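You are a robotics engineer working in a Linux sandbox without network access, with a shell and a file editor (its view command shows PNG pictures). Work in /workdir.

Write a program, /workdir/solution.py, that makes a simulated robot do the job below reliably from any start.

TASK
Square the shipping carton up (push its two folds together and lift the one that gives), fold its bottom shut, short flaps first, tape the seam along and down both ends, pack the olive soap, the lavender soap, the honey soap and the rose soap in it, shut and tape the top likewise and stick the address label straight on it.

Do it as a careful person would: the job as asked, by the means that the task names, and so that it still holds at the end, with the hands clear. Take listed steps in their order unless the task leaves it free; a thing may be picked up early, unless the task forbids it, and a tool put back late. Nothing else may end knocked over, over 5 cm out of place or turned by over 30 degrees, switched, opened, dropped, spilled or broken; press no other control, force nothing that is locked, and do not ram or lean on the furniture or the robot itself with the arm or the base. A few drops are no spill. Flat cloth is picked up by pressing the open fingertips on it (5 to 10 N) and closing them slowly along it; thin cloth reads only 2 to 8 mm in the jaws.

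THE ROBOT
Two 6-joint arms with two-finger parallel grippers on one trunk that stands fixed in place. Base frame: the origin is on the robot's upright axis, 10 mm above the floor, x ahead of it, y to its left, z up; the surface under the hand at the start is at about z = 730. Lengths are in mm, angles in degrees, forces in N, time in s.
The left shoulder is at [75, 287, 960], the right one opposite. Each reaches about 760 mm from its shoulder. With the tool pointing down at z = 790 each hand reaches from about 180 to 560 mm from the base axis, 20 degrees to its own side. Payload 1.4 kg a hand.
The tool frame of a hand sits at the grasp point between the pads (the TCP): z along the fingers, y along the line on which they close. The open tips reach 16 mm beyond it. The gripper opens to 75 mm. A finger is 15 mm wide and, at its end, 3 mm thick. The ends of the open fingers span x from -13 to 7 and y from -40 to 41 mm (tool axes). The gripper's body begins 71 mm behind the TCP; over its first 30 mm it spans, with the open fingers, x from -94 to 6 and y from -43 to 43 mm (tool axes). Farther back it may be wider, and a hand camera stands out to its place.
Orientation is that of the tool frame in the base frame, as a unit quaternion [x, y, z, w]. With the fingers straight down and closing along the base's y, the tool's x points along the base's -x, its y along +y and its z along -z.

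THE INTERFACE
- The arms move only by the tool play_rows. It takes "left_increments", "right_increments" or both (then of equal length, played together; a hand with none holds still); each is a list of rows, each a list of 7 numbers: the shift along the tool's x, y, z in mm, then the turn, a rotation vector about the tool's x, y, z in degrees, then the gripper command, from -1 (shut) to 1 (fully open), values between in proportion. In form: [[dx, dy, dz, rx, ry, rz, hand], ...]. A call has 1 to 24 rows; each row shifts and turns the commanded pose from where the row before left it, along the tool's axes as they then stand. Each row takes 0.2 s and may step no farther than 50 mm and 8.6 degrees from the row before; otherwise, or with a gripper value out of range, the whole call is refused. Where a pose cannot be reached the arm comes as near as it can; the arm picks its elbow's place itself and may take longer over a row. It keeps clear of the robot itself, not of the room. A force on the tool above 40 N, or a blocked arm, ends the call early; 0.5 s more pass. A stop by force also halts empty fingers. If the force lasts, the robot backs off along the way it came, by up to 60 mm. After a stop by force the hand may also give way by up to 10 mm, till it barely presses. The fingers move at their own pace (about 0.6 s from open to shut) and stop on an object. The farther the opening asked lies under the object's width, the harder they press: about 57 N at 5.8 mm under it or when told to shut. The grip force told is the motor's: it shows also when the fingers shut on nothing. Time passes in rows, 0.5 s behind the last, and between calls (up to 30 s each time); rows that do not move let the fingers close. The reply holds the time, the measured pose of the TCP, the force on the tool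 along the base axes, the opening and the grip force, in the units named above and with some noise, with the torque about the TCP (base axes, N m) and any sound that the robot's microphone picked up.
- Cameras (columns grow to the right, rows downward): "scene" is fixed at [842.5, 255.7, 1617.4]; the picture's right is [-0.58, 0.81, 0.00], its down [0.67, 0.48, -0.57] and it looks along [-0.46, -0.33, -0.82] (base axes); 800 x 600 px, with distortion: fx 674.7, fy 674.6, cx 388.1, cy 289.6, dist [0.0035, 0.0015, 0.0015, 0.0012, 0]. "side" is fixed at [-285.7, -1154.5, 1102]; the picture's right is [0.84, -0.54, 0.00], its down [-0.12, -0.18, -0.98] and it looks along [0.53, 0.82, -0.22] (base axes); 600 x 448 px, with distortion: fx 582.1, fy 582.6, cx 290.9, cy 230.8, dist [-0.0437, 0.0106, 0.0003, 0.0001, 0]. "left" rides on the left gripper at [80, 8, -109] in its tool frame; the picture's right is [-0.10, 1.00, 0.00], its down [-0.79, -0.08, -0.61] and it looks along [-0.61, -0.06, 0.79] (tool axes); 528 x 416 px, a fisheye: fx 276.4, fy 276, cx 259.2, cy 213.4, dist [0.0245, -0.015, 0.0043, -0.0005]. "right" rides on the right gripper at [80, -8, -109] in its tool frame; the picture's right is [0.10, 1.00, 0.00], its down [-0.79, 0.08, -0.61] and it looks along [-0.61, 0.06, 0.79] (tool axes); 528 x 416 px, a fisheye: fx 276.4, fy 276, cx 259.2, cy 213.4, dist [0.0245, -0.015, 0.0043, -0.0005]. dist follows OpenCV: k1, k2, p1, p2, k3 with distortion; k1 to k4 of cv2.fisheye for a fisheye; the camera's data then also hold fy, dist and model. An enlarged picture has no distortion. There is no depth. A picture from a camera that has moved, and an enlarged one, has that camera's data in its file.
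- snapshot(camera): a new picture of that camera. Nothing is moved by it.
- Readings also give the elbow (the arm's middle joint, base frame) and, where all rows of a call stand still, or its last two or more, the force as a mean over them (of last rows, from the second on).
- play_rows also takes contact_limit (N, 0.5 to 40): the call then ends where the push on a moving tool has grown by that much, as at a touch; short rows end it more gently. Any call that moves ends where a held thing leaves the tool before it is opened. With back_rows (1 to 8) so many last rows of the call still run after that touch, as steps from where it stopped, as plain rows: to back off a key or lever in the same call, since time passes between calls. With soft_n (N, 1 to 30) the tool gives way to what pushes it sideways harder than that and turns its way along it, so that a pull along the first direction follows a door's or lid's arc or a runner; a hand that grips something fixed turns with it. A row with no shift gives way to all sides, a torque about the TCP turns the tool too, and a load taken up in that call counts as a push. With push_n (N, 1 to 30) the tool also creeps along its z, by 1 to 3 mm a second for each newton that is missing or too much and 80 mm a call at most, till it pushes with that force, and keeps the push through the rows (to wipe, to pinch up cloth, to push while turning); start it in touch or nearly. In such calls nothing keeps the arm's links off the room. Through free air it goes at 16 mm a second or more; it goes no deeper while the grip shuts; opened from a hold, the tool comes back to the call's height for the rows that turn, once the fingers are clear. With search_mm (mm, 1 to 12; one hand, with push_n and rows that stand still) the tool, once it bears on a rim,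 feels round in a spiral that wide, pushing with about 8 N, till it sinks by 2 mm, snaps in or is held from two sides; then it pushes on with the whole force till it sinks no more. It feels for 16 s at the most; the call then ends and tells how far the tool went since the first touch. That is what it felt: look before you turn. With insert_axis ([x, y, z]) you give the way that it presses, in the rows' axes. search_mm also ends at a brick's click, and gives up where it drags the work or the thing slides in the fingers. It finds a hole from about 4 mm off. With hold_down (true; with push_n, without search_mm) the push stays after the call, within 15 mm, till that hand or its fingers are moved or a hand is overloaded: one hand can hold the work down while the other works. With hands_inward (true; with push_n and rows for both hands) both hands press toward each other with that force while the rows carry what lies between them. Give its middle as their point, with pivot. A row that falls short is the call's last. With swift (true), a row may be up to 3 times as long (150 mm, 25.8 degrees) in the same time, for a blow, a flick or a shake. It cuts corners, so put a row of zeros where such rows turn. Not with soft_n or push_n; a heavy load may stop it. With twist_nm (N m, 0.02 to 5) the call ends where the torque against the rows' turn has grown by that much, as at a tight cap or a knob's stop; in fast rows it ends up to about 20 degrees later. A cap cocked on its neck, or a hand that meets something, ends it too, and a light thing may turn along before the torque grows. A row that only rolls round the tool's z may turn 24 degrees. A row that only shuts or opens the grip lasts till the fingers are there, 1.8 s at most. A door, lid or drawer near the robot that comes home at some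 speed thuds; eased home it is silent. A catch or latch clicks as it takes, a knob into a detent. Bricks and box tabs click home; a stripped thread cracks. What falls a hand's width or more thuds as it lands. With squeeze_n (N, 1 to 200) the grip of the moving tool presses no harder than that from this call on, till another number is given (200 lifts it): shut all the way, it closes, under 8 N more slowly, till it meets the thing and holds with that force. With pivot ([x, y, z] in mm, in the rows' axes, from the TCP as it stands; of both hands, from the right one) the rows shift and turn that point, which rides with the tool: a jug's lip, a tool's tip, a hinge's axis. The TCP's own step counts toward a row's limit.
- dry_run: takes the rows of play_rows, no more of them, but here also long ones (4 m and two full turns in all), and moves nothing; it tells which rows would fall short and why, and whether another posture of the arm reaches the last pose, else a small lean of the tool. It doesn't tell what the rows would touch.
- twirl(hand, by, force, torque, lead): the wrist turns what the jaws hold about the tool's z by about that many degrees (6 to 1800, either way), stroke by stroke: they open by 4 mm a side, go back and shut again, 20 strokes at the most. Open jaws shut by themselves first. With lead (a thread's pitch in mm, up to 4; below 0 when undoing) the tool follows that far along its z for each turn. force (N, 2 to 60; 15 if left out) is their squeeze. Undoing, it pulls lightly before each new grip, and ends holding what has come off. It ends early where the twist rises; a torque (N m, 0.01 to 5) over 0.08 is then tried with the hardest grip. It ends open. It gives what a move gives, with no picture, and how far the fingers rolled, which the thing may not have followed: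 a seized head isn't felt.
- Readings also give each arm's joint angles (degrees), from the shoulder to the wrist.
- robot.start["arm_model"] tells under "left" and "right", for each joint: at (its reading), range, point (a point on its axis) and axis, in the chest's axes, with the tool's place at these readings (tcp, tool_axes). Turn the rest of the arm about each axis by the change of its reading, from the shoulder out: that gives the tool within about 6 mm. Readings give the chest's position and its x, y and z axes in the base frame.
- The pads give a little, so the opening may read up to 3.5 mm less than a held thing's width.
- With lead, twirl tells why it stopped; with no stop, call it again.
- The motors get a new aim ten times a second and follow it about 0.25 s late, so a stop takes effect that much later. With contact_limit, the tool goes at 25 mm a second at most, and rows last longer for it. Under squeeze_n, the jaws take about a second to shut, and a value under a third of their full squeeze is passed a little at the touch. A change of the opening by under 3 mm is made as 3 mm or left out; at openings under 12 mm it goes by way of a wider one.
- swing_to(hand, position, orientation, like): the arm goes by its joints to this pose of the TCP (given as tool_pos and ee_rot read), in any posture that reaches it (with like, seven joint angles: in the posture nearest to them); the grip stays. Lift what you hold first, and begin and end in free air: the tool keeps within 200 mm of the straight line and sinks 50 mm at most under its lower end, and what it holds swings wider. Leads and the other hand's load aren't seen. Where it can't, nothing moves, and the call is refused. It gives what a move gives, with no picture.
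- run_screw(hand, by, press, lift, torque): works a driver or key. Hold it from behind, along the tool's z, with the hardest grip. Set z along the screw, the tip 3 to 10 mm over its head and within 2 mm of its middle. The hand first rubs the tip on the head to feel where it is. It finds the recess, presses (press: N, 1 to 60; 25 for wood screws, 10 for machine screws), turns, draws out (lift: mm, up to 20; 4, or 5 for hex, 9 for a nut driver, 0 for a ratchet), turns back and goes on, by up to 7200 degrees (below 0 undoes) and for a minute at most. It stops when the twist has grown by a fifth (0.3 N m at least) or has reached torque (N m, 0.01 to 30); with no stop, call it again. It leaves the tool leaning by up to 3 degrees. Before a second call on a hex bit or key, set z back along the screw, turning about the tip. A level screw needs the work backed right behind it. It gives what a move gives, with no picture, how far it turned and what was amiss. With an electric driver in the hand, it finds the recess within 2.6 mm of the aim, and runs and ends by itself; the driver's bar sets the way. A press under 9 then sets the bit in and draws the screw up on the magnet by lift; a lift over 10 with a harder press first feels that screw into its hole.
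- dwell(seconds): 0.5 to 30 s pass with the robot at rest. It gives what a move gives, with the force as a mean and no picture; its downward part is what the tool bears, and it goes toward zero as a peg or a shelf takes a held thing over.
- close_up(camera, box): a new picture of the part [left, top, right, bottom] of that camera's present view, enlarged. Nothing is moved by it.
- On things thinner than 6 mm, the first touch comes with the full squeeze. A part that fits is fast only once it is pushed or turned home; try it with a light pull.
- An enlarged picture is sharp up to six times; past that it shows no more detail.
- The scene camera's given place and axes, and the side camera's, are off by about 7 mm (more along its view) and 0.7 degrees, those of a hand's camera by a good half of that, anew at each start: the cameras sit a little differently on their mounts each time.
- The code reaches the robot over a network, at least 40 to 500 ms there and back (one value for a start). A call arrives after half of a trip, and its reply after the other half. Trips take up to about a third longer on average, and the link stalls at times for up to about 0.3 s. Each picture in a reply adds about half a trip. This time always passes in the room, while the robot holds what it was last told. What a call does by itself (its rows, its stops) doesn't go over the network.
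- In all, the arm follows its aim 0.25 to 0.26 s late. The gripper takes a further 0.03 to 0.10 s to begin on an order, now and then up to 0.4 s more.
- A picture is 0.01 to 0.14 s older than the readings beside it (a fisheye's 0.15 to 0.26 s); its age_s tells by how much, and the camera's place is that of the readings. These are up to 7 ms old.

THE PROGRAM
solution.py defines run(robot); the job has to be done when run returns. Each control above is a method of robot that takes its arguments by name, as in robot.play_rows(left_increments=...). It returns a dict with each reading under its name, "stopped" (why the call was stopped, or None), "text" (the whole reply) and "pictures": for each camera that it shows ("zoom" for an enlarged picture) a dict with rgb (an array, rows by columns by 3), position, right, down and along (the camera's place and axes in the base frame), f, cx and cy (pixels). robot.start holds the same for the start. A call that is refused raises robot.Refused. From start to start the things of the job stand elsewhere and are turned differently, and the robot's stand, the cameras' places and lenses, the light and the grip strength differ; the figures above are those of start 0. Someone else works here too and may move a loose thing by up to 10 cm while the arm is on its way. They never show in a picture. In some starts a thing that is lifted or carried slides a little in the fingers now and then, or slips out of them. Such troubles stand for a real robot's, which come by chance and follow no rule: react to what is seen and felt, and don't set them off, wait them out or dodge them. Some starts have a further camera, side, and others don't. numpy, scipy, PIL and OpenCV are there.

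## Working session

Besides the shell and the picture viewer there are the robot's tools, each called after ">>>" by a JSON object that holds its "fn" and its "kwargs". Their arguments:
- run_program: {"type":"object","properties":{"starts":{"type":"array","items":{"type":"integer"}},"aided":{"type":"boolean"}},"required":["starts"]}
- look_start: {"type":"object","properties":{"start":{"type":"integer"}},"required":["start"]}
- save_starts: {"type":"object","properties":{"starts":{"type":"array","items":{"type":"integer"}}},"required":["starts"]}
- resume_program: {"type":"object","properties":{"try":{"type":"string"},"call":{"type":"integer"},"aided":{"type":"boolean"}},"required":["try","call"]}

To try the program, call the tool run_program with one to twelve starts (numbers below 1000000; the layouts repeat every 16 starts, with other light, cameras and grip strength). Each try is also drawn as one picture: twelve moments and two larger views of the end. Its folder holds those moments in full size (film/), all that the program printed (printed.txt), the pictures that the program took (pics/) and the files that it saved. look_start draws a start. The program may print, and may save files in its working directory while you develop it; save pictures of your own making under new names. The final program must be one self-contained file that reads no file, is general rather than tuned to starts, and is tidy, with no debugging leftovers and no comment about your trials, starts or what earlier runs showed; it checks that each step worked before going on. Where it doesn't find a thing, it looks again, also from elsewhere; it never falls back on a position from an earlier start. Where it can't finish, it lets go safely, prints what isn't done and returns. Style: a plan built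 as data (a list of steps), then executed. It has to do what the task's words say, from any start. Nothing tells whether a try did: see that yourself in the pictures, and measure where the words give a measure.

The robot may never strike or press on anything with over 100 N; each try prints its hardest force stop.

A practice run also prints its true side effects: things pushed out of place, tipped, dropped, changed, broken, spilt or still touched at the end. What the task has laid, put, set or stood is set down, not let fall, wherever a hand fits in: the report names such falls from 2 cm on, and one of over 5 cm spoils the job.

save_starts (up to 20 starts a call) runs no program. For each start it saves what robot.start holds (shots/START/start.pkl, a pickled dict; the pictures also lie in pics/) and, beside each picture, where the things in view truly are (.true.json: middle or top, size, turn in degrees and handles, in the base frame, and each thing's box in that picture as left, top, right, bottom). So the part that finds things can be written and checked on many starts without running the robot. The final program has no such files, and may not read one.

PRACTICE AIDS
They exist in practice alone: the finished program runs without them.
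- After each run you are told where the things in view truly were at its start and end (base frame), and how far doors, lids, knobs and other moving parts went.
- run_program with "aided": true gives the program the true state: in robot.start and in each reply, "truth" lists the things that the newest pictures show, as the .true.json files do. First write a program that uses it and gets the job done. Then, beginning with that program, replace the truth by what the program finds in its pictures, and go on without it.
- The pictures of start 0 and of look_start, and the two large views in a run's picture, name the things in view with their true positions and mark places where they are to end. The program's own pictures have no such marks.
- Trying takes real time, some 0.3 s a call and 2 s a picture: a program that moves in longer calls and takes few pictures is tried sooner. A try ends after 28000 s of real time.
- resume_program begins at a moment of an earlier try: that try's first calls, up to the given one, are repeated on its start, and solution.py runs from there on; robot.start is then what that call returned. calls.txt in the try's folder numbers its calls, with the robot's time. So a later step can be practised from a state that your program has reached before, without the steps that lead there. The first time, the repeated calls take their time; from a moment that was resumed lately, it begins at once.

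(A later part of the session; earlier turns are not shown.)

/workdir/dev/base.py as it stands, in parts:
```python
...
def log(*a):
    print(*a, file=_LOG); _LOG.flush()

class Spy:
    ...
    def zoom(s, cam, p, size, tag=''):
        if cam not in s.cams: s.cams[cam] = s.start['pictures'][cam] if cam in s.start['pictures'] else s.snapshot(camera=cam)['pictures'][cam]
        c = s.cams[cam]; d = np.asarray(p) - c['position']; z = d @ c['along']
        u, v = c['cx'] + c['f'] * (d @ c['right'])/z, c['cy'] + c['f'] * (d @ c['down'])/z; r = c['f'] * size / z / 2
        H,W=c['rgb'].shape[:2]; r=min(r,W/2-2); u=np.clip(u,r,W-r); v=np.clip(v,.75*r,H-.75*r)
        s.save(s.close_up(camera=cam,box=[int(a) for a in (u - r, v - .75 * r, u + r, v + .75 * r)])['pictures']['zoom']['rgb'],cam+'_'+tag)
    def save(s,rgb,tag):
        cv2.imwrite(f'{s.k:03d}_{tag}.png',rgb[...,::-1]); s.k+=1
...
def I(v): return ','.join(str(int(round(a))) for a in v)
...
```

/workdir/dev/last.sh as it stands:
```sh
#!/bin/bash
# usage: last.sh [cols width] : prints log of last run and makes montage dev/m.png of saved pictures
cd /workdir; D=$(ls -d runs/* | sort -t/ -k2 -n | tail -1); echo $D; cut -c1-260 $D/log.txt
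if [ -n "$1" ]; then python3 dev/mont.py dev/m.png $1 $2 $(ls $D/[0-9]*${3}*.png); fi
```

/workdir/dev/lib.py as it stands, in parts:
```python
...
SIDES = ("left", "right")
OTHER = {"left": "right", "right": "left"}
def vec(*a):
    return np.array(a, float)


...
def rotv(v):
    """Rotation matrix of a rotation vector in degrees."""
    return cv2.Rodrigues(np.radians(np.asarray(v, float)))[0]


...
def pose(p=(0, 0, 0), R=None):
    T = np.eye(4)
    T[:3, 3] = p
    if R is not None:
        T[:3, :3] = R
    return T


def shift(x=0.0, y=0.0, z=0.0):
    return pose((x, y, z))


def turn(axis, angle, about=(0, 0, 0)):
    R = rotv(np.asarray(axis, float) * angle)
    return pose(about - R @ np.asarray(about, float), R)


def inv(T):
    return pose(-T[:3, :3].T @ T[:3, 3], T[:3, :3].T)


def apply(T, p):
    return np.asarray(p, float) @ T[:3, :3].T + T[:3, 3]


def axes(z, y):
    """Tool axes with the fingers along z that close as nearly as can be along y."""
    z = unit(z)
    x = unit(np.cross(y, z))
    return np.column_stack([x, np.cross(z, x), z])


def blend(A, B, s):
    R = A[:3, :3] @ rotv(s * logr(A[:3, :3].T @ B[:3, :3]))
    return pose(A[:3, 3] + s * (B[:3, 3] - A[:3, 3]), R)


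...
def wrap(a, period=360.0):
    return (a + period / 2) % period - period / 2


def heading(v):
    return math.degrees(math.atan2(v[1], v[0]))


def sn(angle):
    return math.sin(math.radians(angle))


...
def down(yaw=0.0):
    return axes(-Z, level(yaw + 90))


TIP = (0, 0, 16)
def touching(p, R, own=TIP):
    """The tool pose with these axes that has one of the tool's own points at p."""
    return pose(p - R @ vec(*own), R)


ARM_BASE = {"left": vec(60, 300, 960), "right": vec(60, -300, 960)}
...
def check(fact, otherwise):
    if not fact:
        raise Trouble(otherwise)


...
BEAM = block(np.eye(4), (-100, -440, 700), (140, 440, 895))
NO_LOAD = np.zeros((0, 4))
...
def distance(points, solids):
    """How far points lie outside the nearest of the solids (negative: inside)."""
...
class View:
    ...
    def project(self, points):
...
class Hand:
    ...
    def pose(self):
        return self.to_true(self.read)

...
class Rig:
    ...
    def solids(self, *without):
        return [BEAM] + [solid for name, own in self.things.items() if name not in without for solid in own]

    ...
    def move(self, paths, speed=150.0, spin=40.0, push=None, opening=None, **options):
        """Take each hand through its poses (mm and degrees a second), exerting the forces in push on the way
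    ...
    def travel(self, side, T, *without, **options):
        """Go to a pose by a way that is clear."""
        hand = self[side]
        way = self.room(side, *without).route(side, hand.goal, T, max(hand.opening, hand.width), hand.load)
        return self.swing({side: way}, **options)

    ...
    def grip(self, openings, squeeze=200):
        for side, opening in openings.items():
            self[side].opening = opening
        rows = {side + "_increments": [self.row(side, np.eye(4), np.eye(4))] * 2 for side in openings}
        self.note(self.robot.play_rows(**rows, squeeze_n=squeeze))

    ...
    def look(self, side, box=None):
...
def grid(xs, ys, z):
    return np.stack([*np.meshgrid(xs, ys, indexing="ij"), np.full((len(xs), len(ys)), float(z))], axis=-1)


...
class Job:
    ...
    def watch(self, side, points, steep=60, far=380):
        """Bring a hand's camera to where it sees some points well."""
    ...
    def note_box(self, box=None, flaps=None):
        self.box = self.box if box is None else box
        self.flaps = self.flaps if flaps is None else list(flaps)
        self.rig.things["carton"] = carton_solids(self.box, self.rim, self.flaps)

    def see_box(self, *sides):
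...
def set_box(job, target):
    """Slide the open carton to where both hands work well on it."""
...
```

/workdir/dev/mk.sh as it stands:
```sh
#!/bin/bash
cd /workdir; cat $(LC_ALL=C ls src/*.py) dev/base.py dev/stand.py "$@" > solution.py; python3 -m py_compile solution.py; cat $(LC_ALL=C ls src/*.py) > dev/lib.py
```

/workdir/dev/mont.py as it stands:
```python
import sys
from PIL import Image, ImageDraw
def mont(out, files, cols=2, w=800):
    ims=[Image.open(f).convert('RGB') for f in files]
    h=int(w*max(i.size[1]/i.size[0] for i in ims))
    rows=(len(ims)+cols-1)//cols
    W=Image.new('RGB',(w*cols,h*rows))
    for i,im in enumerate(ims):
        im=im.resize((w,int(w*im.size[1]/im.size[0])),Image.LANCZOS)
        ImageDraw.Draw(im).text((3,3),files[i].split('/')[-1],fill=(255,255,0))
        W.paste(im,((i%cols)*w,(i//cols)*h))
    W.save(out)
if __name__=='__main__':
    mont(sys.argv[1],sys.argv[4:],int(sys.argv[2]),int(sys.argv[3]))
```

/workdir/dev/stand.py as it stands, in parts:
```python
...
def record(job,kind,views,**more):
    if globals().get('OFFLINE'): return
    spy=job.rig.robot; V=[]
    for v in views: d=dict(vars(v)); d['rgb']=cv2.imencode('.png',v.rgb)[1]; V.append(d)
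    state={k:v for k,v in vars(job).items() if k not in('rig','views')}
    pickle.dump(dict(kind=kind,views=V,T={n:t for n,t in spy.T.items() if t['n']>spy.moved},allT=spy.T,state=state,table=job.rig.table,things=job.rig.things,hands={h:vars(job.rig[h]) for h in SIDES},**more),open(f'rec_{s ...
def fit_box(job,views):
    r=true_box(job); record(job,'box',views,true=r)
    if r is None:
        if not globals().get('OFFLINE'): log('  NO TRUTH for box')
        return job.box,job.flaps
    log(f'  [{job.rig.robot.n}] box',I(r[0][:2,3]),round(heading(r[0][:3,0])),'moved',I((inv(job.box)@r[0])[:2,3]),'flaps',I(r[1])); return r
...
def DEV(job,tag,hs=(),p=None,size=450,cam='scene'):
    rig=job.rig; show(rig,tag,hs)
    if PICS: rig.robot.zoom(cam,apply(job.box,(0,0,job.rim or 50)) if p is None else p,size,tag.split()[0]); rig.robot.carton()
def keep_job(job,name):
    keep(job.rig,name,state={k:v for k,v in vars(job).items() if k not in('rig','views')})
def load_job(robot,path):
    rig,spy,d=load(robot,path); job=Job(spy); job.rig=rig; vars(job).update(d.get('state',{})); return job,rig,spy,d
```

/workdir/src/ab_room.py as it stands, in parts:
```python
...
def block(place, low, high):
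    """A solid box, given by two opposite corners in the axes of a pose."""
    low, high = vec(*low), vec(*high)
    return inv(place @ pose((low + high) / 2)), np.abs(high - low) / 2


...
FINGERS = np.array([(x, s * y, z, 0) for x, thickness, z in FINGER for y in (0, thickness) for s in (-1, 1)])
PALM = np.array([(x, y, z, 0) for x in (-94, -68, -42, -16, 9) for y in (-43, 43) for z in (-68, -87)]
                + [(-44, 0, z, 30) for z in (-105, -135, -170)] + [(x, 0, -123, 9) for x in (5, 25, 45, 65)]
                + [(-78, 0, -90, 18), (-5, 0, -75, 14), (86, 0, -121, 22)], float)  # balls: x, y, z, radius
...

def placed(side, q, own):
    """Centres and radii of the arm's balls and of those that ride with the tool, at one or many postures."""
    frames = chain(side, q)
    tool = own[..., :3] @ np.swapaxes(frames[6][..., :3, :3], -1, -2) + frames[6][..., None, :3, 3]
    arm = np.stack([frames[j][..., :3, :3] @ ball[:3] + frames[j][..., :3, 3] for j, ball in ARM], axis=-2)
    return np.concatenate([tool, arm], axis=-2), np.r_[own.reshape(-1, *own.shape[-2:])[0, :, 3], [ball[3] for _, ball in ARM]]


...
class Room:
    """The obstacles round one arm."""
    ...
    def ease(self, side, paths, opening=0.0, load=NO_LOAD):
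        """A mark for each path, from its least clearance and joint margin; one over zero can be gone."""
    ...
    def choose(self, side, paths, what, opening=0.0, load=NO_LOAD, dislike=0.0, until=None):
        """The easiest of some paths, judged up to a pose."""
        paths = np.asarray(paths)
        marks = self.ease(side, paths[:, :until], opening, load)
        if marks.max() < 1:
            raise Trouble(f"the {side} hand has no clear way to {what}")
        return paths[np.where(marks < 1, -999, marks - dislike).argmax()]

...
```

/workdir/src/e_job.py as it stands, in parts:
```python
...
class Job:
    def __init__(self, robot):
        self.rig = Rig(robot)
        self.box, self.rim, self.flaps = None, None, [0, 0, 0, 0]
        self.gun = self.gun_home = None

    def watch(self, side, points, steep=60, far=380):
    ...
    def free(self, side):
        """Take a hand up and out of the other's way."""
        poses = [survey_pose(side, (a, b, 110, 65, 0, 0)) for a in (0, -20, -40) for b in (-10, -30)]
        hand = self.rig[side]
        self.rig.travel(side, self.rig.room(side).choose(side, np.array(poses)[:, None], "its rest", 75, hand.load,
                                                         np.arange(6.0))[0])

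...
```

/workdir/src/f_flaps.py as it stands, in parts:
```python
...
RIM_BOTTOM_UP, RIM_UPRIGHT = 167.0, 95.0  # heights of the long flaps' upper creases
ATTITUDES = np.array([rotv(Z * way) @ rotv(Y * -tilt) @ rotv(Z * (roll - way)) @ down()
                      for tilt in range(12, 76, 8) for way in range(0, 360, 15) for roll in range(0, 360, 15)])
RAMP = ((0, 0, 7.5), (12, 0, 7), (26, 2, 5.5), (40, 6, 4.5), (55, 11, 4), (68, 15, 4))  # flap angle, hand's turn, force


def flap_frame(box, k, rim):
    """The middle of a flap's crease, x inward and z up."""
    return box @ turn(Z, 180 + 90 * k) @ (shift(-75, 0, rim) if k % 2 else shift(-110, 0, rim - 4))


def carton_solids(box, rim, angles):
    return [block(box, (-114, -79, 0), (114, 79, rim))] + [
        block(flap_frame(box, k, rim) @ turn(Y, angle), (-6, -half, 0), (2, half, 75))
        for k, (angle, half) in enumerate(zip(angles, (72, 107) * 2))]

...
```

View /workdir/dev/m.png

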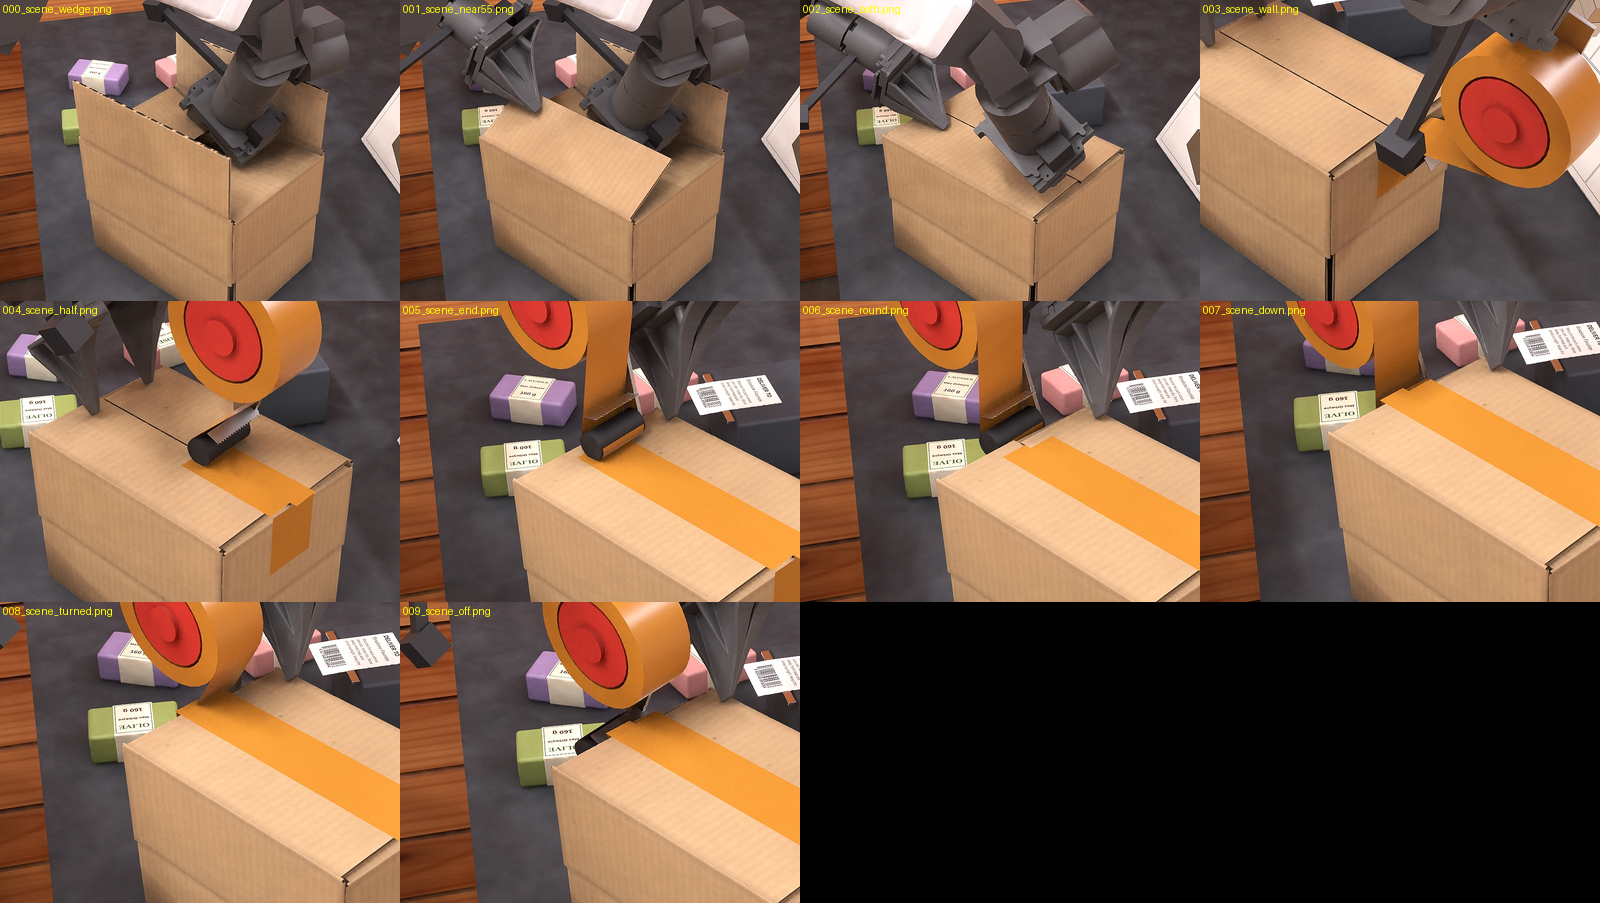

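```bash
cd /workdir
python3 - <<'E'
p='src/ab_room.py'; s=open(p).read()
s=s.replace('''

def placed(side''','''ATTITUDES = np.array([rotv(Z * way) @ rotv(Y * -tilt) @ rotv(Z * (roll - way)) @ down()
                      for tilt in range(12, 76, 8) for way in range(0, 360, 15) for roll in range(0, 360, 15)])


def fingertips(normal, slope=15):
    """Poses that touch a plane through the origin with the very tips of the shut fingers."""
    own = np.vstack([FINGERS, PALM])
    heights = normal @ ATTITUDES @ (own[:, :3] - TIP).T - own[:, 3]
    lowest = heights[:, :8].min(1)
    rise = (heights[:, 8:] - lowest[:, None]) / np.linalg.norm(own[8:, :3] - TIP, axis=1)
    return np.array([touching(-lowest[k] * normal, ATTITUDES[k]) for k in np.flatnonzero(rise.min(1) > sn(slope))])


def placed(side''',1); open(p,'w').write(s)
p='src/f_flaps.py'; s=open(p).read()
a=s.index("ATTITUDES = "); b=s.index("RAMP = "); s=s[:a]+s[b:]; open(p,'w').write(s)
E
cat > src/h_turn.py <<'E'


# ---------------------------------------------------------------- turning the carton over

def roll_box(job, width, height, axle, slide):
    """Take the carton by its end walls, between two fingertips, and roll it onto its far side."""
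    rig, box = job.rig, job.box
    edge = vec(0, width / 2, 0)
    stops = [pose(axle, rotv(X * 30)), pose(axle + slide, rotv(X * 30))]
    stops += [pose(apply(turn(X, -a, edge), axle) + slide, rotv(X * (30 - min(a, 60)))) for a in range(10, 91, 10)]
    paths, inward = {}, {}
    for side, out in zip(SIDES, (-X, X)):
        tips = pose(114 * out) @ fingertips(out, 20)
        way = box @ np.array([pose(30 * out) @ stops[0], *stops, pose(30 * out) @ stops[-1]]) @ tips[:, None]
        room = Room(rig.table, rig.solids("carton"))
        paths[side] = room.choose(side, way, "the carton's end", dislike=25 * tips[:, :3, 2] @ out)
        log('  roll', side, I((inv(box) @ paths[side][5])[:3, 2] * 100), I((inv(box) @ paths[side][5])[:3, 0] * 100), room.ease(side, [paths[side]]))
        inward[side] = -box[:3, :3] @ out
    for side in SIDES:
        rig[side].opening = 0
        rig.travel(side, paths[side][0])

    def go(part, force, speed):
        rig.move({side: paths[side][part] for side in SIDES}, speed=speed, spin=30,
                 push={side: (force * inward[side], TIP) for side in SIDES})

    go(1, 0, 40)
    go(1, 9, 20)
    DEV(job, 'clamp', SIDES, apply(box, (0, 0, 100)), 500)
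    go(2, 9, 70)
    go(slice(3, 7), 9, 70)
    DEV(job, '40', SIDES, apply(box, (0, 0, 100)), 500)
    go(slice(7, -1), 9, 70)
    DEV(job, '90', SIDES, apply(box, (0, 0, 100)), 500)
    go(-2, 0, 40)
    go(-1, 0, 80)
    job.box = box @ pose(slide + Y * (width + height) / 2)
E
cat > dev/exp.py <<'E'
def run(robot):
    job,rig,spy,d=load_job(robot,'043_start7/taped'); off=globals().get('OFFLINE')
    job.watch('left',apply(job.box,[(-114,0,140),(-114,30,100)]),30,300)
    if not off: spy.save(rig.look('left').rgb,'leftwall')
    roll_box(job,158,171,vec(0,-35,102),vec(0,-75,0))
    rig.things['carton']=[block(job.box,(-114,-86,0),(114,86,158))]
    roll_box(job,171,158,vec(0,8,104),vec(0,-165,0))
    job.rim=RIM_UPRIGHT; job.flaps=[0]*4; job.see_box('right','left'); DEV(job,'end'); keep_job(job,'upright')
E
dev/mk.sh dev/exp.py && time python3 dev/fake.py 043_start7/taped | cut -c1-120
```

```text
  roll left 80,-46,-37 12,74,-66 [5.]Traceback (most recent call last):
  File "/workdir/dev/fake.py", line 20, in <module>
    f=Fake(pickle.load(open('/workdir/runs/'+sys.argv[1]+'.pkl','rb'))); S.run(f); print('robot s',round(f.t))
                                                                         ~~~~~^^^
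  File "/workdir/solution.py", line 1201, in run
    roll_box(job,158,171,vec(0,-35,102),vec(0,-75,0))
    ~~~~~~~~^^^^^^^^^^^^^^^^^^^^^^^^^^^^^^^^^^^^^^^^^
  File "/workdir/solution.py", line 1076, in roll_box
    paths[side] = room.choose(side, way, "the carton's end", dislike=25 * tips[:, :3, 2] @ out)
                  ~~~~~~~~~~~^^^^^^^^^^^^^^^^^^^^^^^^^^^^^^^^^^^^^^^^^^^^^^^^^^^^^^^^^^^^^^^^^^
  File "/workdir/solution.py", line 312, in choose
    raise Trouble(f"the {side} hand has no clear way to {what}")
solution.Trouble: the right hand has no clear way to the carton's end

real	0m0.729s
user	0m0.951s
sys	0m0.032s
```

```bash
cd /workdir && cat > dev/t2.py <<'E'
import sys; sys.path.insert(0,'dev')
from lib import *
T={s:pose(114*o)@fingertips(o,20) for s,o in zip(SIDES,(-X,X))}
def f(box,rot,width=158,axle=vec(0,-35,102),slide=vec(0,-75,0)):
    edge=vec(0,width/2,0); stops=[pose(axle,rotv(X*rot/2))]+[pose(apply(turn(X,-a,edge),axle)+slide,rotv(X*(rot/2-min(a,rot)))) for a in (0,30,60,90)]; o=[]
    for s,out in zip(SIDES,(-X,X)):
        m=Room(738,[BEAM]).ease(s,box@np.array(stops)@T[s][:,None]); ok=m>8
        o.append(f"{m.max():3.0f}/{(-T[s][ok,:3,2]@out).max()*100 if ok.any() else 0:2.0f}")
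    return ' '.join(o)
for rot in (40,60):
  for yaw in (-55,-70,-85):
    print('rot',rot,'yaw',yaw)
    for x in (400,450): print(x,' | '.join(f(pose((x,y,738),rotv(Z*yaw)),rot) for y in (-220,-150,-80,0)))
E
python3 dev/t2.py
```

```text
rot 40 yaw -55
400  -1/ 0 -39/ 0 |   6/ 0 -29/ 0 |   7/ 0  -3/ 0 |  18/80  -1/ 0
450  22/90 -63/ 0 |  22/90 -48/ 0 |  21/90 -38/ 0 |  22/90 -32/ 0
rot 40 yaw -70
400  21/80  -1/ 0 |  22/84  21/75 |  22/90  16/80 |  21/90  18/80
450  23/93 -25/ 0 |  22/93  -3/ 0 |  23/93   9/80 |  22/93 -10/ 0
rot 40 yaw -85
400  22/93  19/80 |  21/93  17/90 |  22/93  21/90 |  22/93  22/93
450  22/93  18/80 |  22/93  14/80 |  22/93  22/90 |  21/93  22/90
rot 60 yaw -55
400  -1/ 0 -54/ 0 |  -1/ 0 -36/ 0 |   8/76 -26/ 0 |  16/76 -16/ 0
450  22/90 -75/ 0 |  21/90 -62/ 0 |  15/90 -51/ 0 |  21/90 -48/ 0
rot 60 yaw -70
400  12/80 -19/ 0 |  20/84  -0/ 0 |  21/84  -5/ 0 |  13/90  -8/ 0
450  22/93 -33/ 0 |  21/93 -21/ 0 |  22/93  -7/ 0 |  13/93 -26/ 0
rot 60 yaw -85
400  21/93  12/75 |  21/93  10/75 |  21/93  18/90 |  21/93  21/90
450  21/90  -0/ 0 |  21/93   7/ 0 |  21/93   9/90 |  19/93  16/90
```

```bash
cd /workdir && cat > dev/t2.py <<'E'
import sys; sys.path.insert(0,'dev')
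from lib import *
T={s:pose(114*o)@fingertips(o,8) for s,o in zip(SIDES,(-X,X))}
def f(box,axle=vec(0,-35,102)):
    o=[]
    for s,out in zip(SIDES,(-X,X)):
        m=Room(738,[BEAM]).ease(s,box@np.array([pose(axle+20*out),pose(axle)])@T[s][:,None]); ok=m>8
        o.append(f"{m.max():3.0f}/{(-T[s][ok,:3,2]@out).max()*100 if ok.any() else 0:2.0f}")
    return ' '.join(o)
for yaw in (-45,-55,-65):
    print('yaw',yaw)
    for x in (400,440,480): print(x,' | '.join(f(pose((x,y,738),rotv(Z*yaw))) for y in (-280,-220,-150,-80,0)))
E
python3 dev/t2.py
```

```text
yaw -45
400  23/93 -24/ 0 |  23/93   5/ 0 |  23/93  22/61 |  23/93  23/68 |  23/84  23/80
440  23/93 -36/ 0 |  23/93 -12/ 0 |  23/93  21/56 |  23/93  23/66 |  23/93  23/75
480  23/93 -48/ 0 |  23/93 -27/ 0 |  23/93  -1/ 0 |  23/93  21/66 |  23/93  22/66
yaw -55
400  23/93   7/ 0 |  23/93  22/61 |  23/93  23/75 |  23/93  23/80 |  23/90  23/84
440  23/93  -5/ 0 |  23/93  22/61 |  23/93  23/68 |  23/93  23/80 |  23/93  23/80
480  23/93 -26/ 0 |  23/93  13/56 |  23/93  23/66 |  23/93  23/75 |  23/93  23/80
yaw -65
400  23/93  22/61 |  23/93  23/75 |  23/93  23/80 |  23/93  23/90 |  23/93  23/90
440  23/93  22/61 |  23/93  23/68 |  23/93  23/80 |  23/93  23/84 |  23/93  23/90
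480  23/93  21/61 |  23/93  23/68 |  23/93  23/80 |  23/93  23/80 |  23/93  23/90
```

```bash
cd /workdir && cat > src/h_turn.py <<'E'


# ---------------------------------------------------------------- turning the carton over

def clasp(job, stops):
    """Take the carton by its end walls between two fingertips, and lead the line between them through some poses."""
    rig, paths, forces = job.rig, {}, {}
    for side, out in zip(SIDES, (-X, X)):
        tips = pose(114 * out) @ fingertips(out, 8)
        way = np.array([stops[0] @ pose(30 * out), *stops, stops[-1] @ pose(30 * out)])
        paths[side] = Room(rig.table, rig.solids("carton")).choose(side, way @ tips[:, None], "the carton's end",
                                                                   dislike=25 * tips[:, :3, 2] @ out)
        forces[side] = -way[:, :3, :3] @ out
        rig[side].opening = 0
        rig.travel(side, paths[side][0])

    def go(part, force, speed):
        rig.move({side: paths[side][part] for side in SIDES}, speed=speed, spin=30,
                 push={side: (force * forces[side][part], TIP) for side in SIDES})

    go(1, 0, 40)
    go(1, 9, 20)
    p = stops[0][:3, 3]
    if len(stops) > 8:
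        go(slice(2, 7), 9, 70)
        DEV(job, '40', SIDES, p, 500)
        go(slice(7, -1), 9, 70)
    else:
        go(slice(2, -1), 9, 70)
    DEV(job, '90', SIDES, p, 500)
    go(-2, 0, 40)
    go(-1, 0, 80)


def shove_box(job, target):
    clasp(job, [blend(job.box, target, s) @ shift(0, -30, job.rim - 45) for s in (0, 0.5, 1)])
    job.note_box(target)


def roll_box(job, width, height, axle, back):
    """Draw the carton back, then roll it onto its far side."""
    edge, start = vec(0, width / 2, 0), job.box @ shift(0, -back, 0)
    clasp(job, [job.box @ pose(axle, rotv(X * 25))]
          + [start @ pose(apply(turn(X, -a, edge), axle), rotv(X * (25 - min(a, 50)))) for a in range(0, 91, 10)])
    job.box = start @ shift(0, (width + height) / 2, 0)
E
cat > dev/exp.py <<'E'
def run(robot):
    job,rig,spy,d=load_job(robot,'043_start7/taped'); off=globals().get('OFFLINE')
    job.watch('left',apply(job.box,[(-114,0,140),(-114,30,100)]),30,300)
    if not off: spy.save(rig.look('left').rgb,'leftwall')
    shove_box(job,pose((430,-130,733),rotv(Z*-88))); job.note_box(*fit_box(job,[]))
    roll_box(job,158,171,vec(0,-35,102),75)
    rig.things['carton']=[block(job.box,(-114,-86,0),(114,86,158))]
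    roll_box(job,171,158,vec(0,8,104),165)
    job.rim=RIM_UPRIGHT; job.flaps=[0]*4; job.see_box('right','left'); DEV(job,'end'); keep_job(job,'upright')
E
dev/mk.sh dev/exp.py && time python3 dev/fake.py 043_start7/taped | cut -c1-120
```

```text
[347] 90 |l 393,-15,881 e0,0,0 0d F0,0,0 M0,0,0 w0.0 |r 375,-239,870 e0,0,0 0d F0,0,0 M0,0,0 w0.0
[354] 40 |l 407,-12,907 e0,0,0 0d F0,0,0 M0,0,0 w0.0 |r 405,-250,905 e0,0,0 0d F0,0,0 M0,0,0 w0.0
[355] 90 |l 530,-10,868 e0,0,0 0d F0,0,0 M0,0,0 w0.0 |r 531,-242,869 e0,0,0 0d F0,0,0 M0,0,0 w0.0
[362] 40 |l 440,-23,895 e0,0,0 0d F0,0,0 M0,0,0 w0.0 |r 435,-241,886 e0,0,0 0d F0,0,0 M0,0,0 w0.0
[363] 90 |l 538,-20,841 e0,0,0 0d F0,0,0 M0,0,0 w0.0 |r 535,-236,835 e0,0,0 0d F0,0,0 M0,0,0 w0.0
[371] end
KEPT upright at call 372
robot s 68
real	0m1.342s
user	0m1.948s
sys	0m0.072s
```

>>> {"fn": "resume_program", "kwargs": {"try": "043_start7", "call": 340, "aided": true}}

```text
start 7: the program ran to its end; ended at 667 s after 43 calls; force stops 0; side effects: none; picture: runs/044_start7/film.png
truly, at the start (base frame, mm): shipping carton middle [412.0, -76.0, 735.0], turned -89.0 degrees; olive soap middle [323.0, 152.0, 750.0], turned 177.0 degrees; shipping carton inside top [372.0, -76.0, 812.0], turned -89.0 degrees; lavender soap middle [348.0, 287.0, 750.0], turned -26.0 degrees; honey soap middle [444.0, 115.0, 750.0], turned -3.0 degrees; rose soap middle [493.0, 283.0, 750.0], turned -161.0 degrees; address label middle [551.0, 151.0, 808.0], turned -89.0 degrees; shipping carton left bottom flap middle [331.0, -42.0, 742.0], turned to 0.0 degrees (shut 90.0, open 0.0); shipping carton front bottom flap middle [328.0, -77.0, 735.0], turned to 0.0 degrees (shut 90.0, open 0.0); shipping carton left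 wall middle [411.0, -41.0, 742.0], turned to 2.0 degrees (shut 90.0, open 0.0); shipping carton back bottom flap middle [330.0, -227.0, 744.0], turned to 0.0 degrees (shut 90.0, open 0.0); shipping carton left top flap middle [491.0, -39.0, 742.0], turned to 0.0 degrees (shut 90.0, open 0.0); label feeder middle [589.0, 152.0, 771.0], turned -89.0 degrees; shipping carton back wall middle [414.0, -226.0, 744.0], turned to 178.0 degrees (shut 90.0, open 0.0); shipping carton front top flap middle [496.0, -74.0, 735.0], turned to 0.0 degrees (shut 90.0, open 0.0); shipping carton right bottom flap middle [335.0, -262.0, 738.0], turned to -0.0 degrees (shut 90.0, open 0.0)
truly, at the end (base frame, mm): shipping carton middle [596.0, -98.0, 781.0], turned -87.0 degrees; olive soap middle [323.0, 152.0, 750.0], turned 177.0 degrees; shipping carton inside top [519.0, -101.0, 741.0], turned -87.0 degrees; lavender soap middle [348.0, 287.0, 750.0], turned -26.0 degrees; honey soap middle [444.0, 115.0, 750.0], turned -3.0 degrees; rose soap middle [493.0, 283.0, 750.0], turned -161.0 degrees; address label middle [551.0, 151.0, 808.0], turned -89.0 degrees; shipping carton left top flap middle [514.0, 6.0, 861.0], turned to 1.1 degrees (shut 90.0, open 0.0); shipping carton back top flap middle [444.0, -112.0, 865.0], turned to 1.2 degrees (shut 90.0, open 0.0); shipping carton right top flap middle [525.0, -216.0, 861.0], turned to 0.1 degrees (shut 90.0, open 0.0); shipping carton front top flap middle [595.0, -98.0, 865.0], turned to 1.1 degrees (shut 90.0, open 0.0); shipping carton left wall middle [514.0, 7.0, 781.0], turned to 87.5 degrees (shut 90.0, open 0.0); shipping carton back wall middle [443.0, -112.0, 781.0], turned to 92.5 degrees (shut 90.0, open 0.0);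 shipping carton right wall middle [525.0, -216.0, 781.0], turned to 87.5 degrees (shut 90.0, open 0.0); shipping carton left bottom flap middle [517.0, -31.0, 739.0], turned to 89.9 degrees (shut 90.0, open 0.0); shipping carton right bottom flap middle [521.0, -178.0, 739.0], turned to 89.9 degrees (shut 90.0, open 0.0)
truly, parts that move: shipping carton left bottom flap turns from 90 (shut) to 0 (open) degrees: 0 at the start, 0 to 126.9 on the way, 89.9 at the end; shipping carton front bottom flap turns from 90 (shut) to 0 (open) degrees: 0 at the start, -0.1 to 90.3 on the way, 90.2 at the end; shipping carton left wall turns from 90 (shut) to 0 (open) degrees: 2 at the start, 2 to 88.5 on the way, 87.5 at the end; shipping carton back bottom flap turns from 90 (shut) to 0 (open) degrees: 0 at the start, -1.5 to 90.3 on the way, 90.2 at the end; shipping carton left top flap turns from 90 (shut) to 0 (open) degrees: 0 at the start, 0 to 1.2 on the way, 1.1 at the end; shipping carton back wall turns from 90 (shut) to 0 (open) degrees: 178 at the start, 91.5 to 178 on the way, 92.5 at the end; shipping carton front top flap turns from 90 (shut) to 0 (open) degrees: 0 at the start, -3.9 to 1.3 on the way, 1.1 at the end; shipping carton right bottom flap turns from 90 (shut) to 0 (open) degrees: -0 at the start, -0 to 128.9 on the way, 89.9 at the end
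```

```bash
cd /workdir && dev/last.sh 4 400
```

```text
runs/044_start7
[348] 90 |l 399,-4,869 e5,10,-12 4d F-2,9,2 M2,4,4 w0.0 |r 386,-254,861 e12,-16,-9 7d F2,-10,0 M-4,-1,-2 w0.0
  T  346,-123,859 -87.0 90 W 87 93 b 90,90,90,90 t 1,0,?,?
  [352] box 422,-122 -87 moved -8,-8 flaps 90,90,90,90
[357] 40 |l 399,2,897 e1,8,-11 3d F-4,10,0 M7,-7,1 w0.0 |r 400,-249,896 e2,-7,-9 4d F-2,-8,1 M0,-4,-2 w0.0
  T  381,-116,927 -85.0 126 W 87 ? b 90,90,90,90 t 1,-0,1,?
[359] 90 |l 513,3,887 e-8,5,18 5d F-9,18,11 M-3,-13,9 w0.0 |r 530,-242,887 e5,-9,18 5d F-6,-18,13 M11,-9,8 w0.0
  T  553,-106,889 -82.0 180 W 88 ? b 90,90,90,90 t 1,0,1,?
[367] 40 |l 439,1,880 e7,18,-16 6d F-3,10,0 M10,-9,8 w0.0 |r 431,-246,874 e3,-13,-12 6d F-4,-8,0 M-3,-8,5 w0.0
  T  505,-107,890 -86.0 145 W 88 92 b 90,90,90,? t 1,0,1,1
[369] 90 |l 533,6,826 e4,19,-16 6d F-5,12,0 M11,-1,6 w0.0 |r 530,-239,830 e2,-13,-5 4d F-5,-10,4 M-11,0,3 w0.0
  T  596,-97,786 -88.0 90 W 88 ? b 90,90,90,? t 1,0,1,?
  [381] box 520,-105 -87 moved -12,9 flaps 0,1,1,1
[381] end
  T  596,-98,781 -87.0 90 W 88 92 b 90,90,?,? t 1,0,1,1
KEPT upright at call 383
```

View /workdir/dev/m.png

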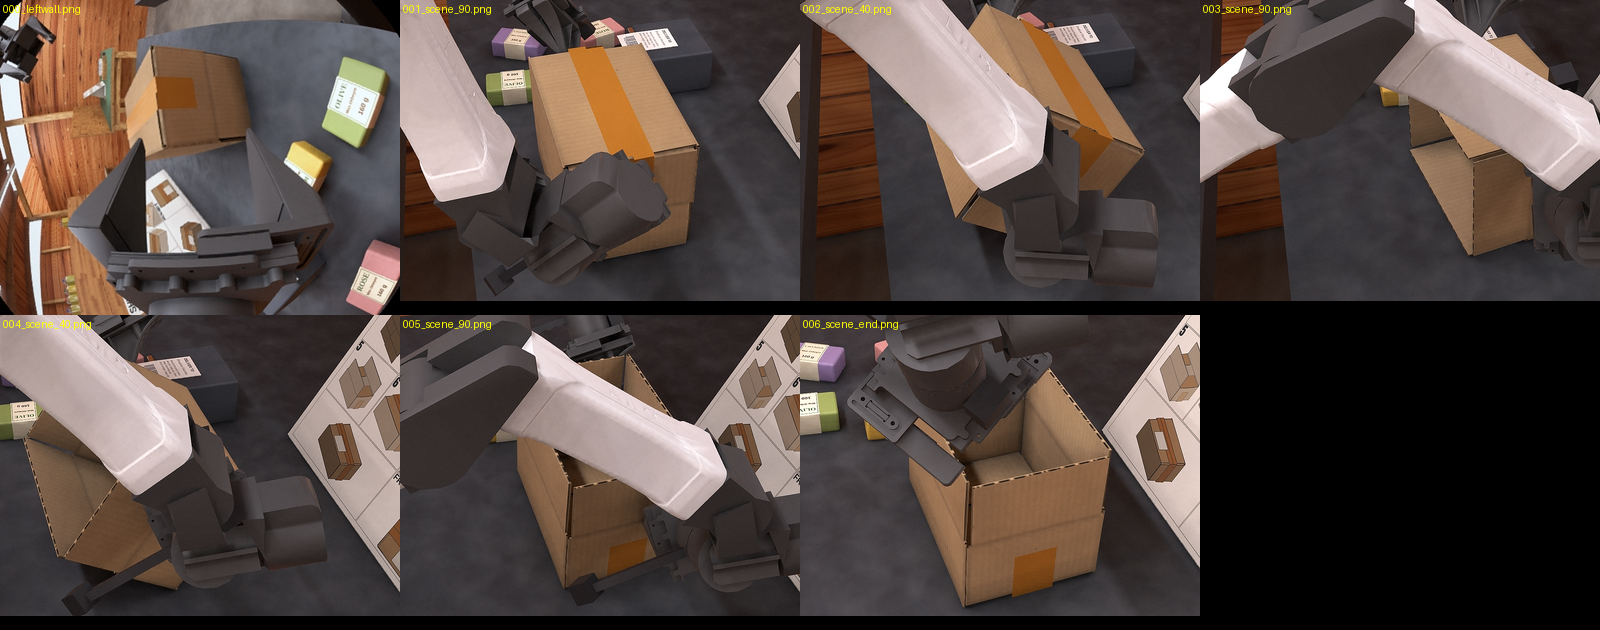

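```bash
cd /workdir
cat > src/i_soap.py <<'E'


# ---------------------------------------------------------------- the soaps
# A soap's frame lies in the middle of its underside, x along it.

SOAPS = ("olive", "lavender", "honey", "rose")
SOAP_HALF = vec(44, 26.5, 16.5)
SOAP_OUTLINE = np.array([(x, y, 16) for x in (-44, 0, 44) for y in (-26.5, 0, 26.5)])
SOAP_BALLS = np.array([(x, y, 16, 17) for x in (-30, 0, 30) for y in (-12, 12)])
BERTHS = [shift(0, 0, z) @ turn(Z, way) @ shift(55, 0, 0) for z in (8, 41) for way in (0, 180)]
CANTS = (0, -8, 8, -16, 16)


def soap_solids(soap):
    return [block(soap, SOAP_HALF * (-1, -1, 0), SOAP_HALF * (1, 1, 2))]


def soap_grasp(pitch, along=0, height=25):
    return pose((along, 0, height), rotv(Y * -pitch) @ axes(-Z, -Y))


PACK_GRASP = soap_grasp(19, -13, 28)


def canted(soaps, grasp):
    """Ways down to soaps with one grasp, the jaws level or a little canted, and how much each is disliked."""
    low = np.reshape(soaps, (-1, 1, 4, 4)) @ np.array([turn(X, cant, (0, 0, 20)) @ grasp for cant in CANTS])
    low = low.reshape(-1, 4, 4)
    return np.stack([shift(0, 0, 60) @ low, low], 1), np.resize(np.abs(CANTS) / 2.5, len(low))


def either_way(soaps):
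    return np.reshape(soaps, (-1, 1, 4, 4)) @ np.array([np.eye(4), turn(Z, 180)])


def grasp_marks(room, side, soaps, grasp):
    ways, dislike = canted(soaps, grasp)
    marks = room.ease(side, ways, 72)
    return ways, np.where(marks < 3, -99, marks - dislike)


def take_soap(job, side, name, way, grasp):
    rig, hand = job.rig, job.rig[side]
    hand.opening = 72
    rig.travel(side, way[0])
    rig.move({side: way[1]}, speed=70)
    rig.grip({side: 0}, squeeze=35)
    check(48 < hand.width < 57, f"the {name} soap is not in the fingers")
    del rig.things[name]
    hand.burden = (1.6 * Z, apply(inv(grasp), (0, 0, 16)))
    rig.move({side: way[0]}, speed=100)
    hand.load = np.c_[apply(inv(grasp), SOAP_BALLS[:, :3]), SOAP_BALLS[:, 3]]


def leave_soap(job, side, name, way):
    rig, hand = job.rig, job.rig[side]
    rig.travel(side, way[0])
    rig.move({side: shift(0, 0, 20) @ way[1]}, speed=110)
    rig.move({side: way[1]}, speed=40)
    DEV(job, 'leave', side, way[1][:3, 3], 400)
    hand.burden, hand.load = (np.zeros(3), TIP), NO_LOAD
    rig.grip({side: 62})
    rig.move({side: way[0]}, speed=120)


def free_spots(job, name):
    """Places on the table where a soap has room."""
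    rig = job.rig
    middles = grid(np.arange(200, 660, 25), np.arange(-400, 560, 25), rig.table).reshape(-1, 3)
    spots = np.array([pose(p, R) for R in (rotv(Z * yaw) for yaw in range(-90, 90, 20)) for p in middles])
    outlines = SOAP_OUTLINE @ np.swapaxes(spots[:, :3, :3], 1, 2) + spots[:, None, :3, 3]
    return spots[(distance(outlines, rig.solids(name)).min(1) > 32) & (job.inland(outlines).min(1) > 25)]


def shift_soap(job, name, spots, worth):
    """Put a soap down at the best of some places that a hand can bring it to."""
    rig, best = job.rig, (-50, None)
    order = np.argsort(-worth)[:250]
    room = Room(rig.table, rig.solids(name))
    for side, pitch in product(SIDES, (0, -15, -30, -45, 15)):
        grasp = soap_grasp(pitch)
        takes, first = grasp_marks(room, side, either_way(job.soaps[name]), grasp)
        if first.max() < -50:
            continue
        puts, second = grasp_marks(room, side, either_way(spots[order]), grasp)
        marks = first.max() + second + np.repeat(worth[order] - worth.max(), 2 * len(CANTS)) - abs(pitch) / 15
        if marks.max() > best[0]:
            k = marks.argmax()
            best = (marks[k], side, grasp, takes[first.argmax()], puts[k], spots[order[k // (2 * len(CANTS))]])
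    check(best[1], f"no hand can move the {name} soap")
    _, side, grasp, take, put, spot = best
    log('  shift', name, side, round(best[0]), I(spot[:2, 3]), round(heading(spot[:3, 0])), I(put[1][:3, 2] * 100))
    job.free(OTHER[side])
    take_soap(job, side, name, take, grasp)
    leave_soap(job, side, name, shift(0, 0, 2) @ put)
    job.note_soap(name, spot)


def pack(job, name):
    rig = job.rig
    job.see_soap(name)
    room = Room(rig.table, rig.solids(name))
    ways, marks = grasp_marks(room, "right", either_way(job.soaps[name]), PACK_GRASP)
    if marks.max() < 8:
        spots = free_spots(job, name)
        reach = [np.linalg.norm((spots[:, :3, 3] - ARM_BASE[side])[:, :2], axis=1) for side in SIDES]
        near = (reach[0] < 640) & (reach[1] < 570)
        worth = grasp_marks(room, "right", either_way(spots[near]), PACK_GRASP)[1].reshape(near.sum(), -1).max(1)
        shift_soap(job, name, spots[near], worth - reach[0][near] / 60)
        job.free("left")
        job.see_soap(name, "right")
        ways, marks = grasp_marks(room, "right", either_way(job.soaps[name]), PACK_GRASP)
    check(marks.max() > -50, f"the right hand cannot take the {name} soap")
    job.free("left")
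    take_soap(job, "right", name, ways[marks.argmax()], PACK_GRASP)
    low = job.box @ BERTHS[len(job.packed)] @ shift(0, 0, 2) @ PACK_GRASP
    leave_soap(job, "right", name, [shift(0, 0, rig.table + 225 - low[2, 3]) @ low, low])
    job.packed.append(name)
    job.see_box("right")
E
python3 - <<'E'
p='src/e_job.py'; s=open(p).read()
s=s.replace('''        self.gun = self.gun_home = None
''','''        self.gun = self.gun_home = self.held = None
        self.soaps, self.packed = {}, []
        self.edges = np.array([[1.0, 0, -230], [0, -1.0, 440]])

    def inland(self, points):
        """How far points lie inside the table's edges."""
        return (np.asarray(points)[..., :2] @ self.edges[:, :2].T + self.edges[:, 2]).min(-1)
''')
s+='''
    def note_soap(self, name, soap):
        self.soaps[name] = soap
        self.rig.things[name] = soap_solids(soap)

    def see_soap(self, name, side="left"):
        self.watch(side, apply(self.soaps[name], SOAP_OUTLINE), 66, 300)
        self.note_soap(name, fit_soap(self, name, [self.rig.look(side)]))
'''
open(p,'w').write(s)
E
cat >> dev/stand.py <<'E'
def fit_soap(job,name,views):
    t=job.rig.robot.T[name+' soap']; S=pose((*t['centre'][:2],job.rig.table),rotv(Z*t['yaw']))
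    if globals().get('OFFLINE') and name in job.soaps: return job.soaps[name]
    if views: record(job,'soap',views,true=S,name=name); log('  soap',name,'moved',I(S[:2,3]-job.soaps[name][:2,3]),round(wrap(t['yaw']-heading(job.soaps[name][:3,0]),180)),'tilt',t['tilt'])
    return S
E
cat > dev/exp.py <<'E'
def run(robot):
    job,rig,spy,d=load_job(robot,'044_start7/upright'); off=globals().get('OFFLINE')
    for n in SOAPS: del rig.things[n+' soap']; job.note_soap(n,fit_soap(job,n,[]))
    set_box(job,pose((425,-150,733),rotv(Z*-52)))
    for n in SOAPS:
        pack(job,n); t=spy.T[n+' soap']; log('  in box',I(apply(inv(job.box),t['centre'])),round(wrap(t['yaw']-heading(job.box[:3,0]),180)),t['tilt'])
    if not off: spy.save(rig.look('right').rgb,'packed')
    keep_job(job,'packed'); job.free('right')
    for steep in (30,66):
        job.watch('left',np.array([(530,151,808.)]),steep,220)
        if not off: v=rig.look('left'); u=v.project(vec(540,151,800)); spy.save(rig.look('left',(*(u-(100,75)),*(u+(100,75)))).rgb,'label')
    if not off: spy.zoom('side',(540,151,800),250,'label')
E
dev/mk.sh dev/exp.py && time python3 dev/fake.py 044_start7/upright | cut -c1-120
```

```text
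[404] leave |r 454,-185,774 e0,0,0 0d F0,0,0 M0,0,0 w0.0
  in box -301,106,17 49 0
  shift lavender left 45 325,150 -10 0,0,-100
[419] leave |l 324,150,761 e0,0,0 0d F0,0,0 M0,0,0 w0.0
[433] leave |r 397,-115,774 e0,0,0 0d F0,0,0 M0,0,0 w0.0
  in box -392,208,17 26 0
  shift honey left 44 325,75 -30 43,-25,-87
[449] leave |l 328,72,762 e0,0,0 0d F0,0,0 M0,0,0 w0.0
[462] leave |r 453,-185,807 e0,0,0 0d F0,0,0 M0,0,0 w0.0
  in box -197,178,17 49 0
  shift rose left 43 325,125 -10 0,0,-100
[478] leave |l 324,125,761 e0,0,0 0d F0,0,0 M0,0,0 w0.0
[492] leave |r 397,-115,807 e0,0,0 0d F0,0,0 M0,0,0 w0.0
  in box -299,320,17 71 0
KEPT packed at call 498
robot s 197
real	0m6.143s
user	0m6.057s
sys	0m0.173s
```

>>> {"fn": "resume_program", "kwargs": {"try": "044_start7", "call": 383, "aided": true}}

```text
start 7: the program crashed; ended at 871 s after 110 calls; force stops 0; side effects: so soap3 is still touched; picture: runs/045_start7/film.png
truly, at the start (base frame, mm): shipping carton middle [412.0, -76.0, 735.0], turned -89.0 degrees; olive soap middle [323.0, 152.0, 750.0], turned 177.0 degrees; shipping carton inside top [372.0, -76.0, 812.0], turned -89.0 degrees; lavender soap middle [348.0, 287.0, 750.0], turned -26.0 degrees; honey soap middle [444.0, 115.0, 750.0], turned -3.0 degrees; rose soap middle [493.0, 283.0, 750.0], turned -161.0 degrees; address label middle [551.0, 151.0, 808.0], turned -89.0 degrees; shipping carton left bottom flap middle [331.0, -42.0, 742.0], turned to 0.0 degrees (shut 90.0, open 0.0); shipping carton front bottom flap middle [328.0, -77.0, 735.0], turned to 0.0 degrees (shut 90.0, open 0.0); shipping carton left wall middle [411.0, -41.0, 742.0], turned to 2.0 degrees (shut 90.0, open 0.0); shipping carton back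 bottom flap middle [330.0, -227.0, 744.0], turned to 0.0 degrees (shut 90.0, open 0.0); shipping carton left top flap middle [491.0, -39.0, 742.0], turned to 0.0 degrees (shut 90.0, open 0.0); label feeder middle [589.0, 152.0, 771.0], turned -89.0 degrees; shipping carton back wall middle [414.0, -226.0, 744.0], turned to 178.0 degrees (shut 90.0, open 0.0); shipping carton front top flap middle [496.0, -74.0, 735.0], turned to 0.0 degrees (shut 90.0, open 0.0); shipping carton right bottom flap middle [335.0, -262.0, 738.0], turned to -0.0 degrees (shut 90.0, open 0.0)
truly, at the end (base frame, mm): shipping carton middle [497.0, -96.0, 781.0], turned -52.0 degrees; olive soap middle [494.0, -179.0, 757.0], turned 139.0 degrees; lavender soap middle [423.0, -91.0, 757.0], turned 126.0 degrees; honey soap middle [480.0, -179.0, 790.0], turned -51.0 degrees; rose soap middle [488.0, 290.0, 760.0], turned -159.0 degrees; address label middle [551.0, 151.0, 808.0], turned -89.0 degrees; shipping carton back top flap middle [380.0, -195.0, 865.0], turned to 1.0 degrees (shut 90.0, open 0.0); label feeder middle [589.0, 152.0, 771.0], turned -89.0 degrees; shipping carton right top flap middle [507.0, -234.0, 861.0], turned to 0.1 degrees (shut 90.0, open 0.0); shipping carton back wall middle [379.0, -195.0, 781.0], turned to 92.5 degrees (shut 90.0, open 0.0); shipping carton left top flap middle [370.0, -58.0, 861.0], turned to 1.1 degrees (shut 90.0, open 0.0); shipping carton right wall middle [506.0, -234.0, 781.0], turned to 87.5 degrees (shut 90.0, open 0.0); shipping carton back bottom flap middle [410.0, -172.0, 735.0], turned to 90.2 degrees (shut 90.0, open 0.0); shipping carton front top flap middle [498.0, -96.0, 865.0], turned to -1.3 degrees (shut 90.0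, open 0.0); shipping carton right bottom flap middle [482.0, -205.0, 739.0], turned to 89.9 degrees (shut 90.0, open 0.0); red tape gun middle [470.0, -449.0, 762.0], turned 26.0 degrees
truly, parts that move: shipping carton left bottom flap turns from 90 (shut) to 0 (open) degrees: 0 at the start, 0 to 90 on the way, 89.9 at the end; shipping carton front bottom flap turns from 90 (shut) to 0 (open) degrees: 0 at the start, 0 to 90.3 on the way, 90.2 at the end; shipping carton left wall turns from 90 (shut) to 0 (open) degrees: 2 at the start, 2 to 87.5 on the way, 87.5 at the end; shipping carton back bottom flap turns from 90 (shut) to 0 (open) degrees: 0 at the start, 0 to 90.3 on the way, 90.2 at the end; shipping carton left top flap turns from 90 (shut) to 0 (open) degrees: 0 at the start, 0 to 1.2 on the way, 1.1 at the end; shipping carton back wall turns from 90 (shut) to 0 (open) degrees: 178 at the start, 92.5 to 178 on the way, 92.5 at the end; shipping carton front top flap turns from 90 (shut) to 0 (open) degrees: 0 at the start, -2 to 12 on the way, -1.3 at the end; shipping carton right bottom flap turns from 90 (shut) to 0 (open) degrees: -0 at the start, -0 to 90 on the way, 89.9 at the end
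Traceback (most recent call last):
  File "solution.py", line 1348, in run
    pack(job,n); t=spy.T[n+' soap']; log('  in box',I(apply(inv(job.box),t['centre'])),round(wrap(t['yaw']-heading(job.box[:3,0]),180)),t['tilt'])
    ~~~~^^^^^^^
  File "solution.py", line 1228, in pack
    shift_soap(job, name, spots[near], worth - reach[0][near] / 60)
    ~~~~~~~~~~^^^^^^^^^^^^^^^^^^^^^^^^^^^^^^^^^^^^^^^^^^^^^^^^^^^^^
  File "solution.py", line 1213, in shift_soap
    take_soap(job, side, name, take, grasp)
    ~~~~~~~~~^^^^^^^^^^^^^^^^^^^^^^^^^^^^^^
  File "solution.py", line 1167, in take_soap
    check(48 < hand.width < 57, f"the {name} soap is not in the fingers")
    ~~~~~^^^^^^^^^^^^^^^^^^^^^^^^^^^^^^^^^^^^^^^^^^^^^^^^^^^^^^^^^^^^^^^^
  File "solution.py", line 205, in check
    raise Trouble(otherwise)
<run_path>.Trouble: the rose soap is not in the fingers
```

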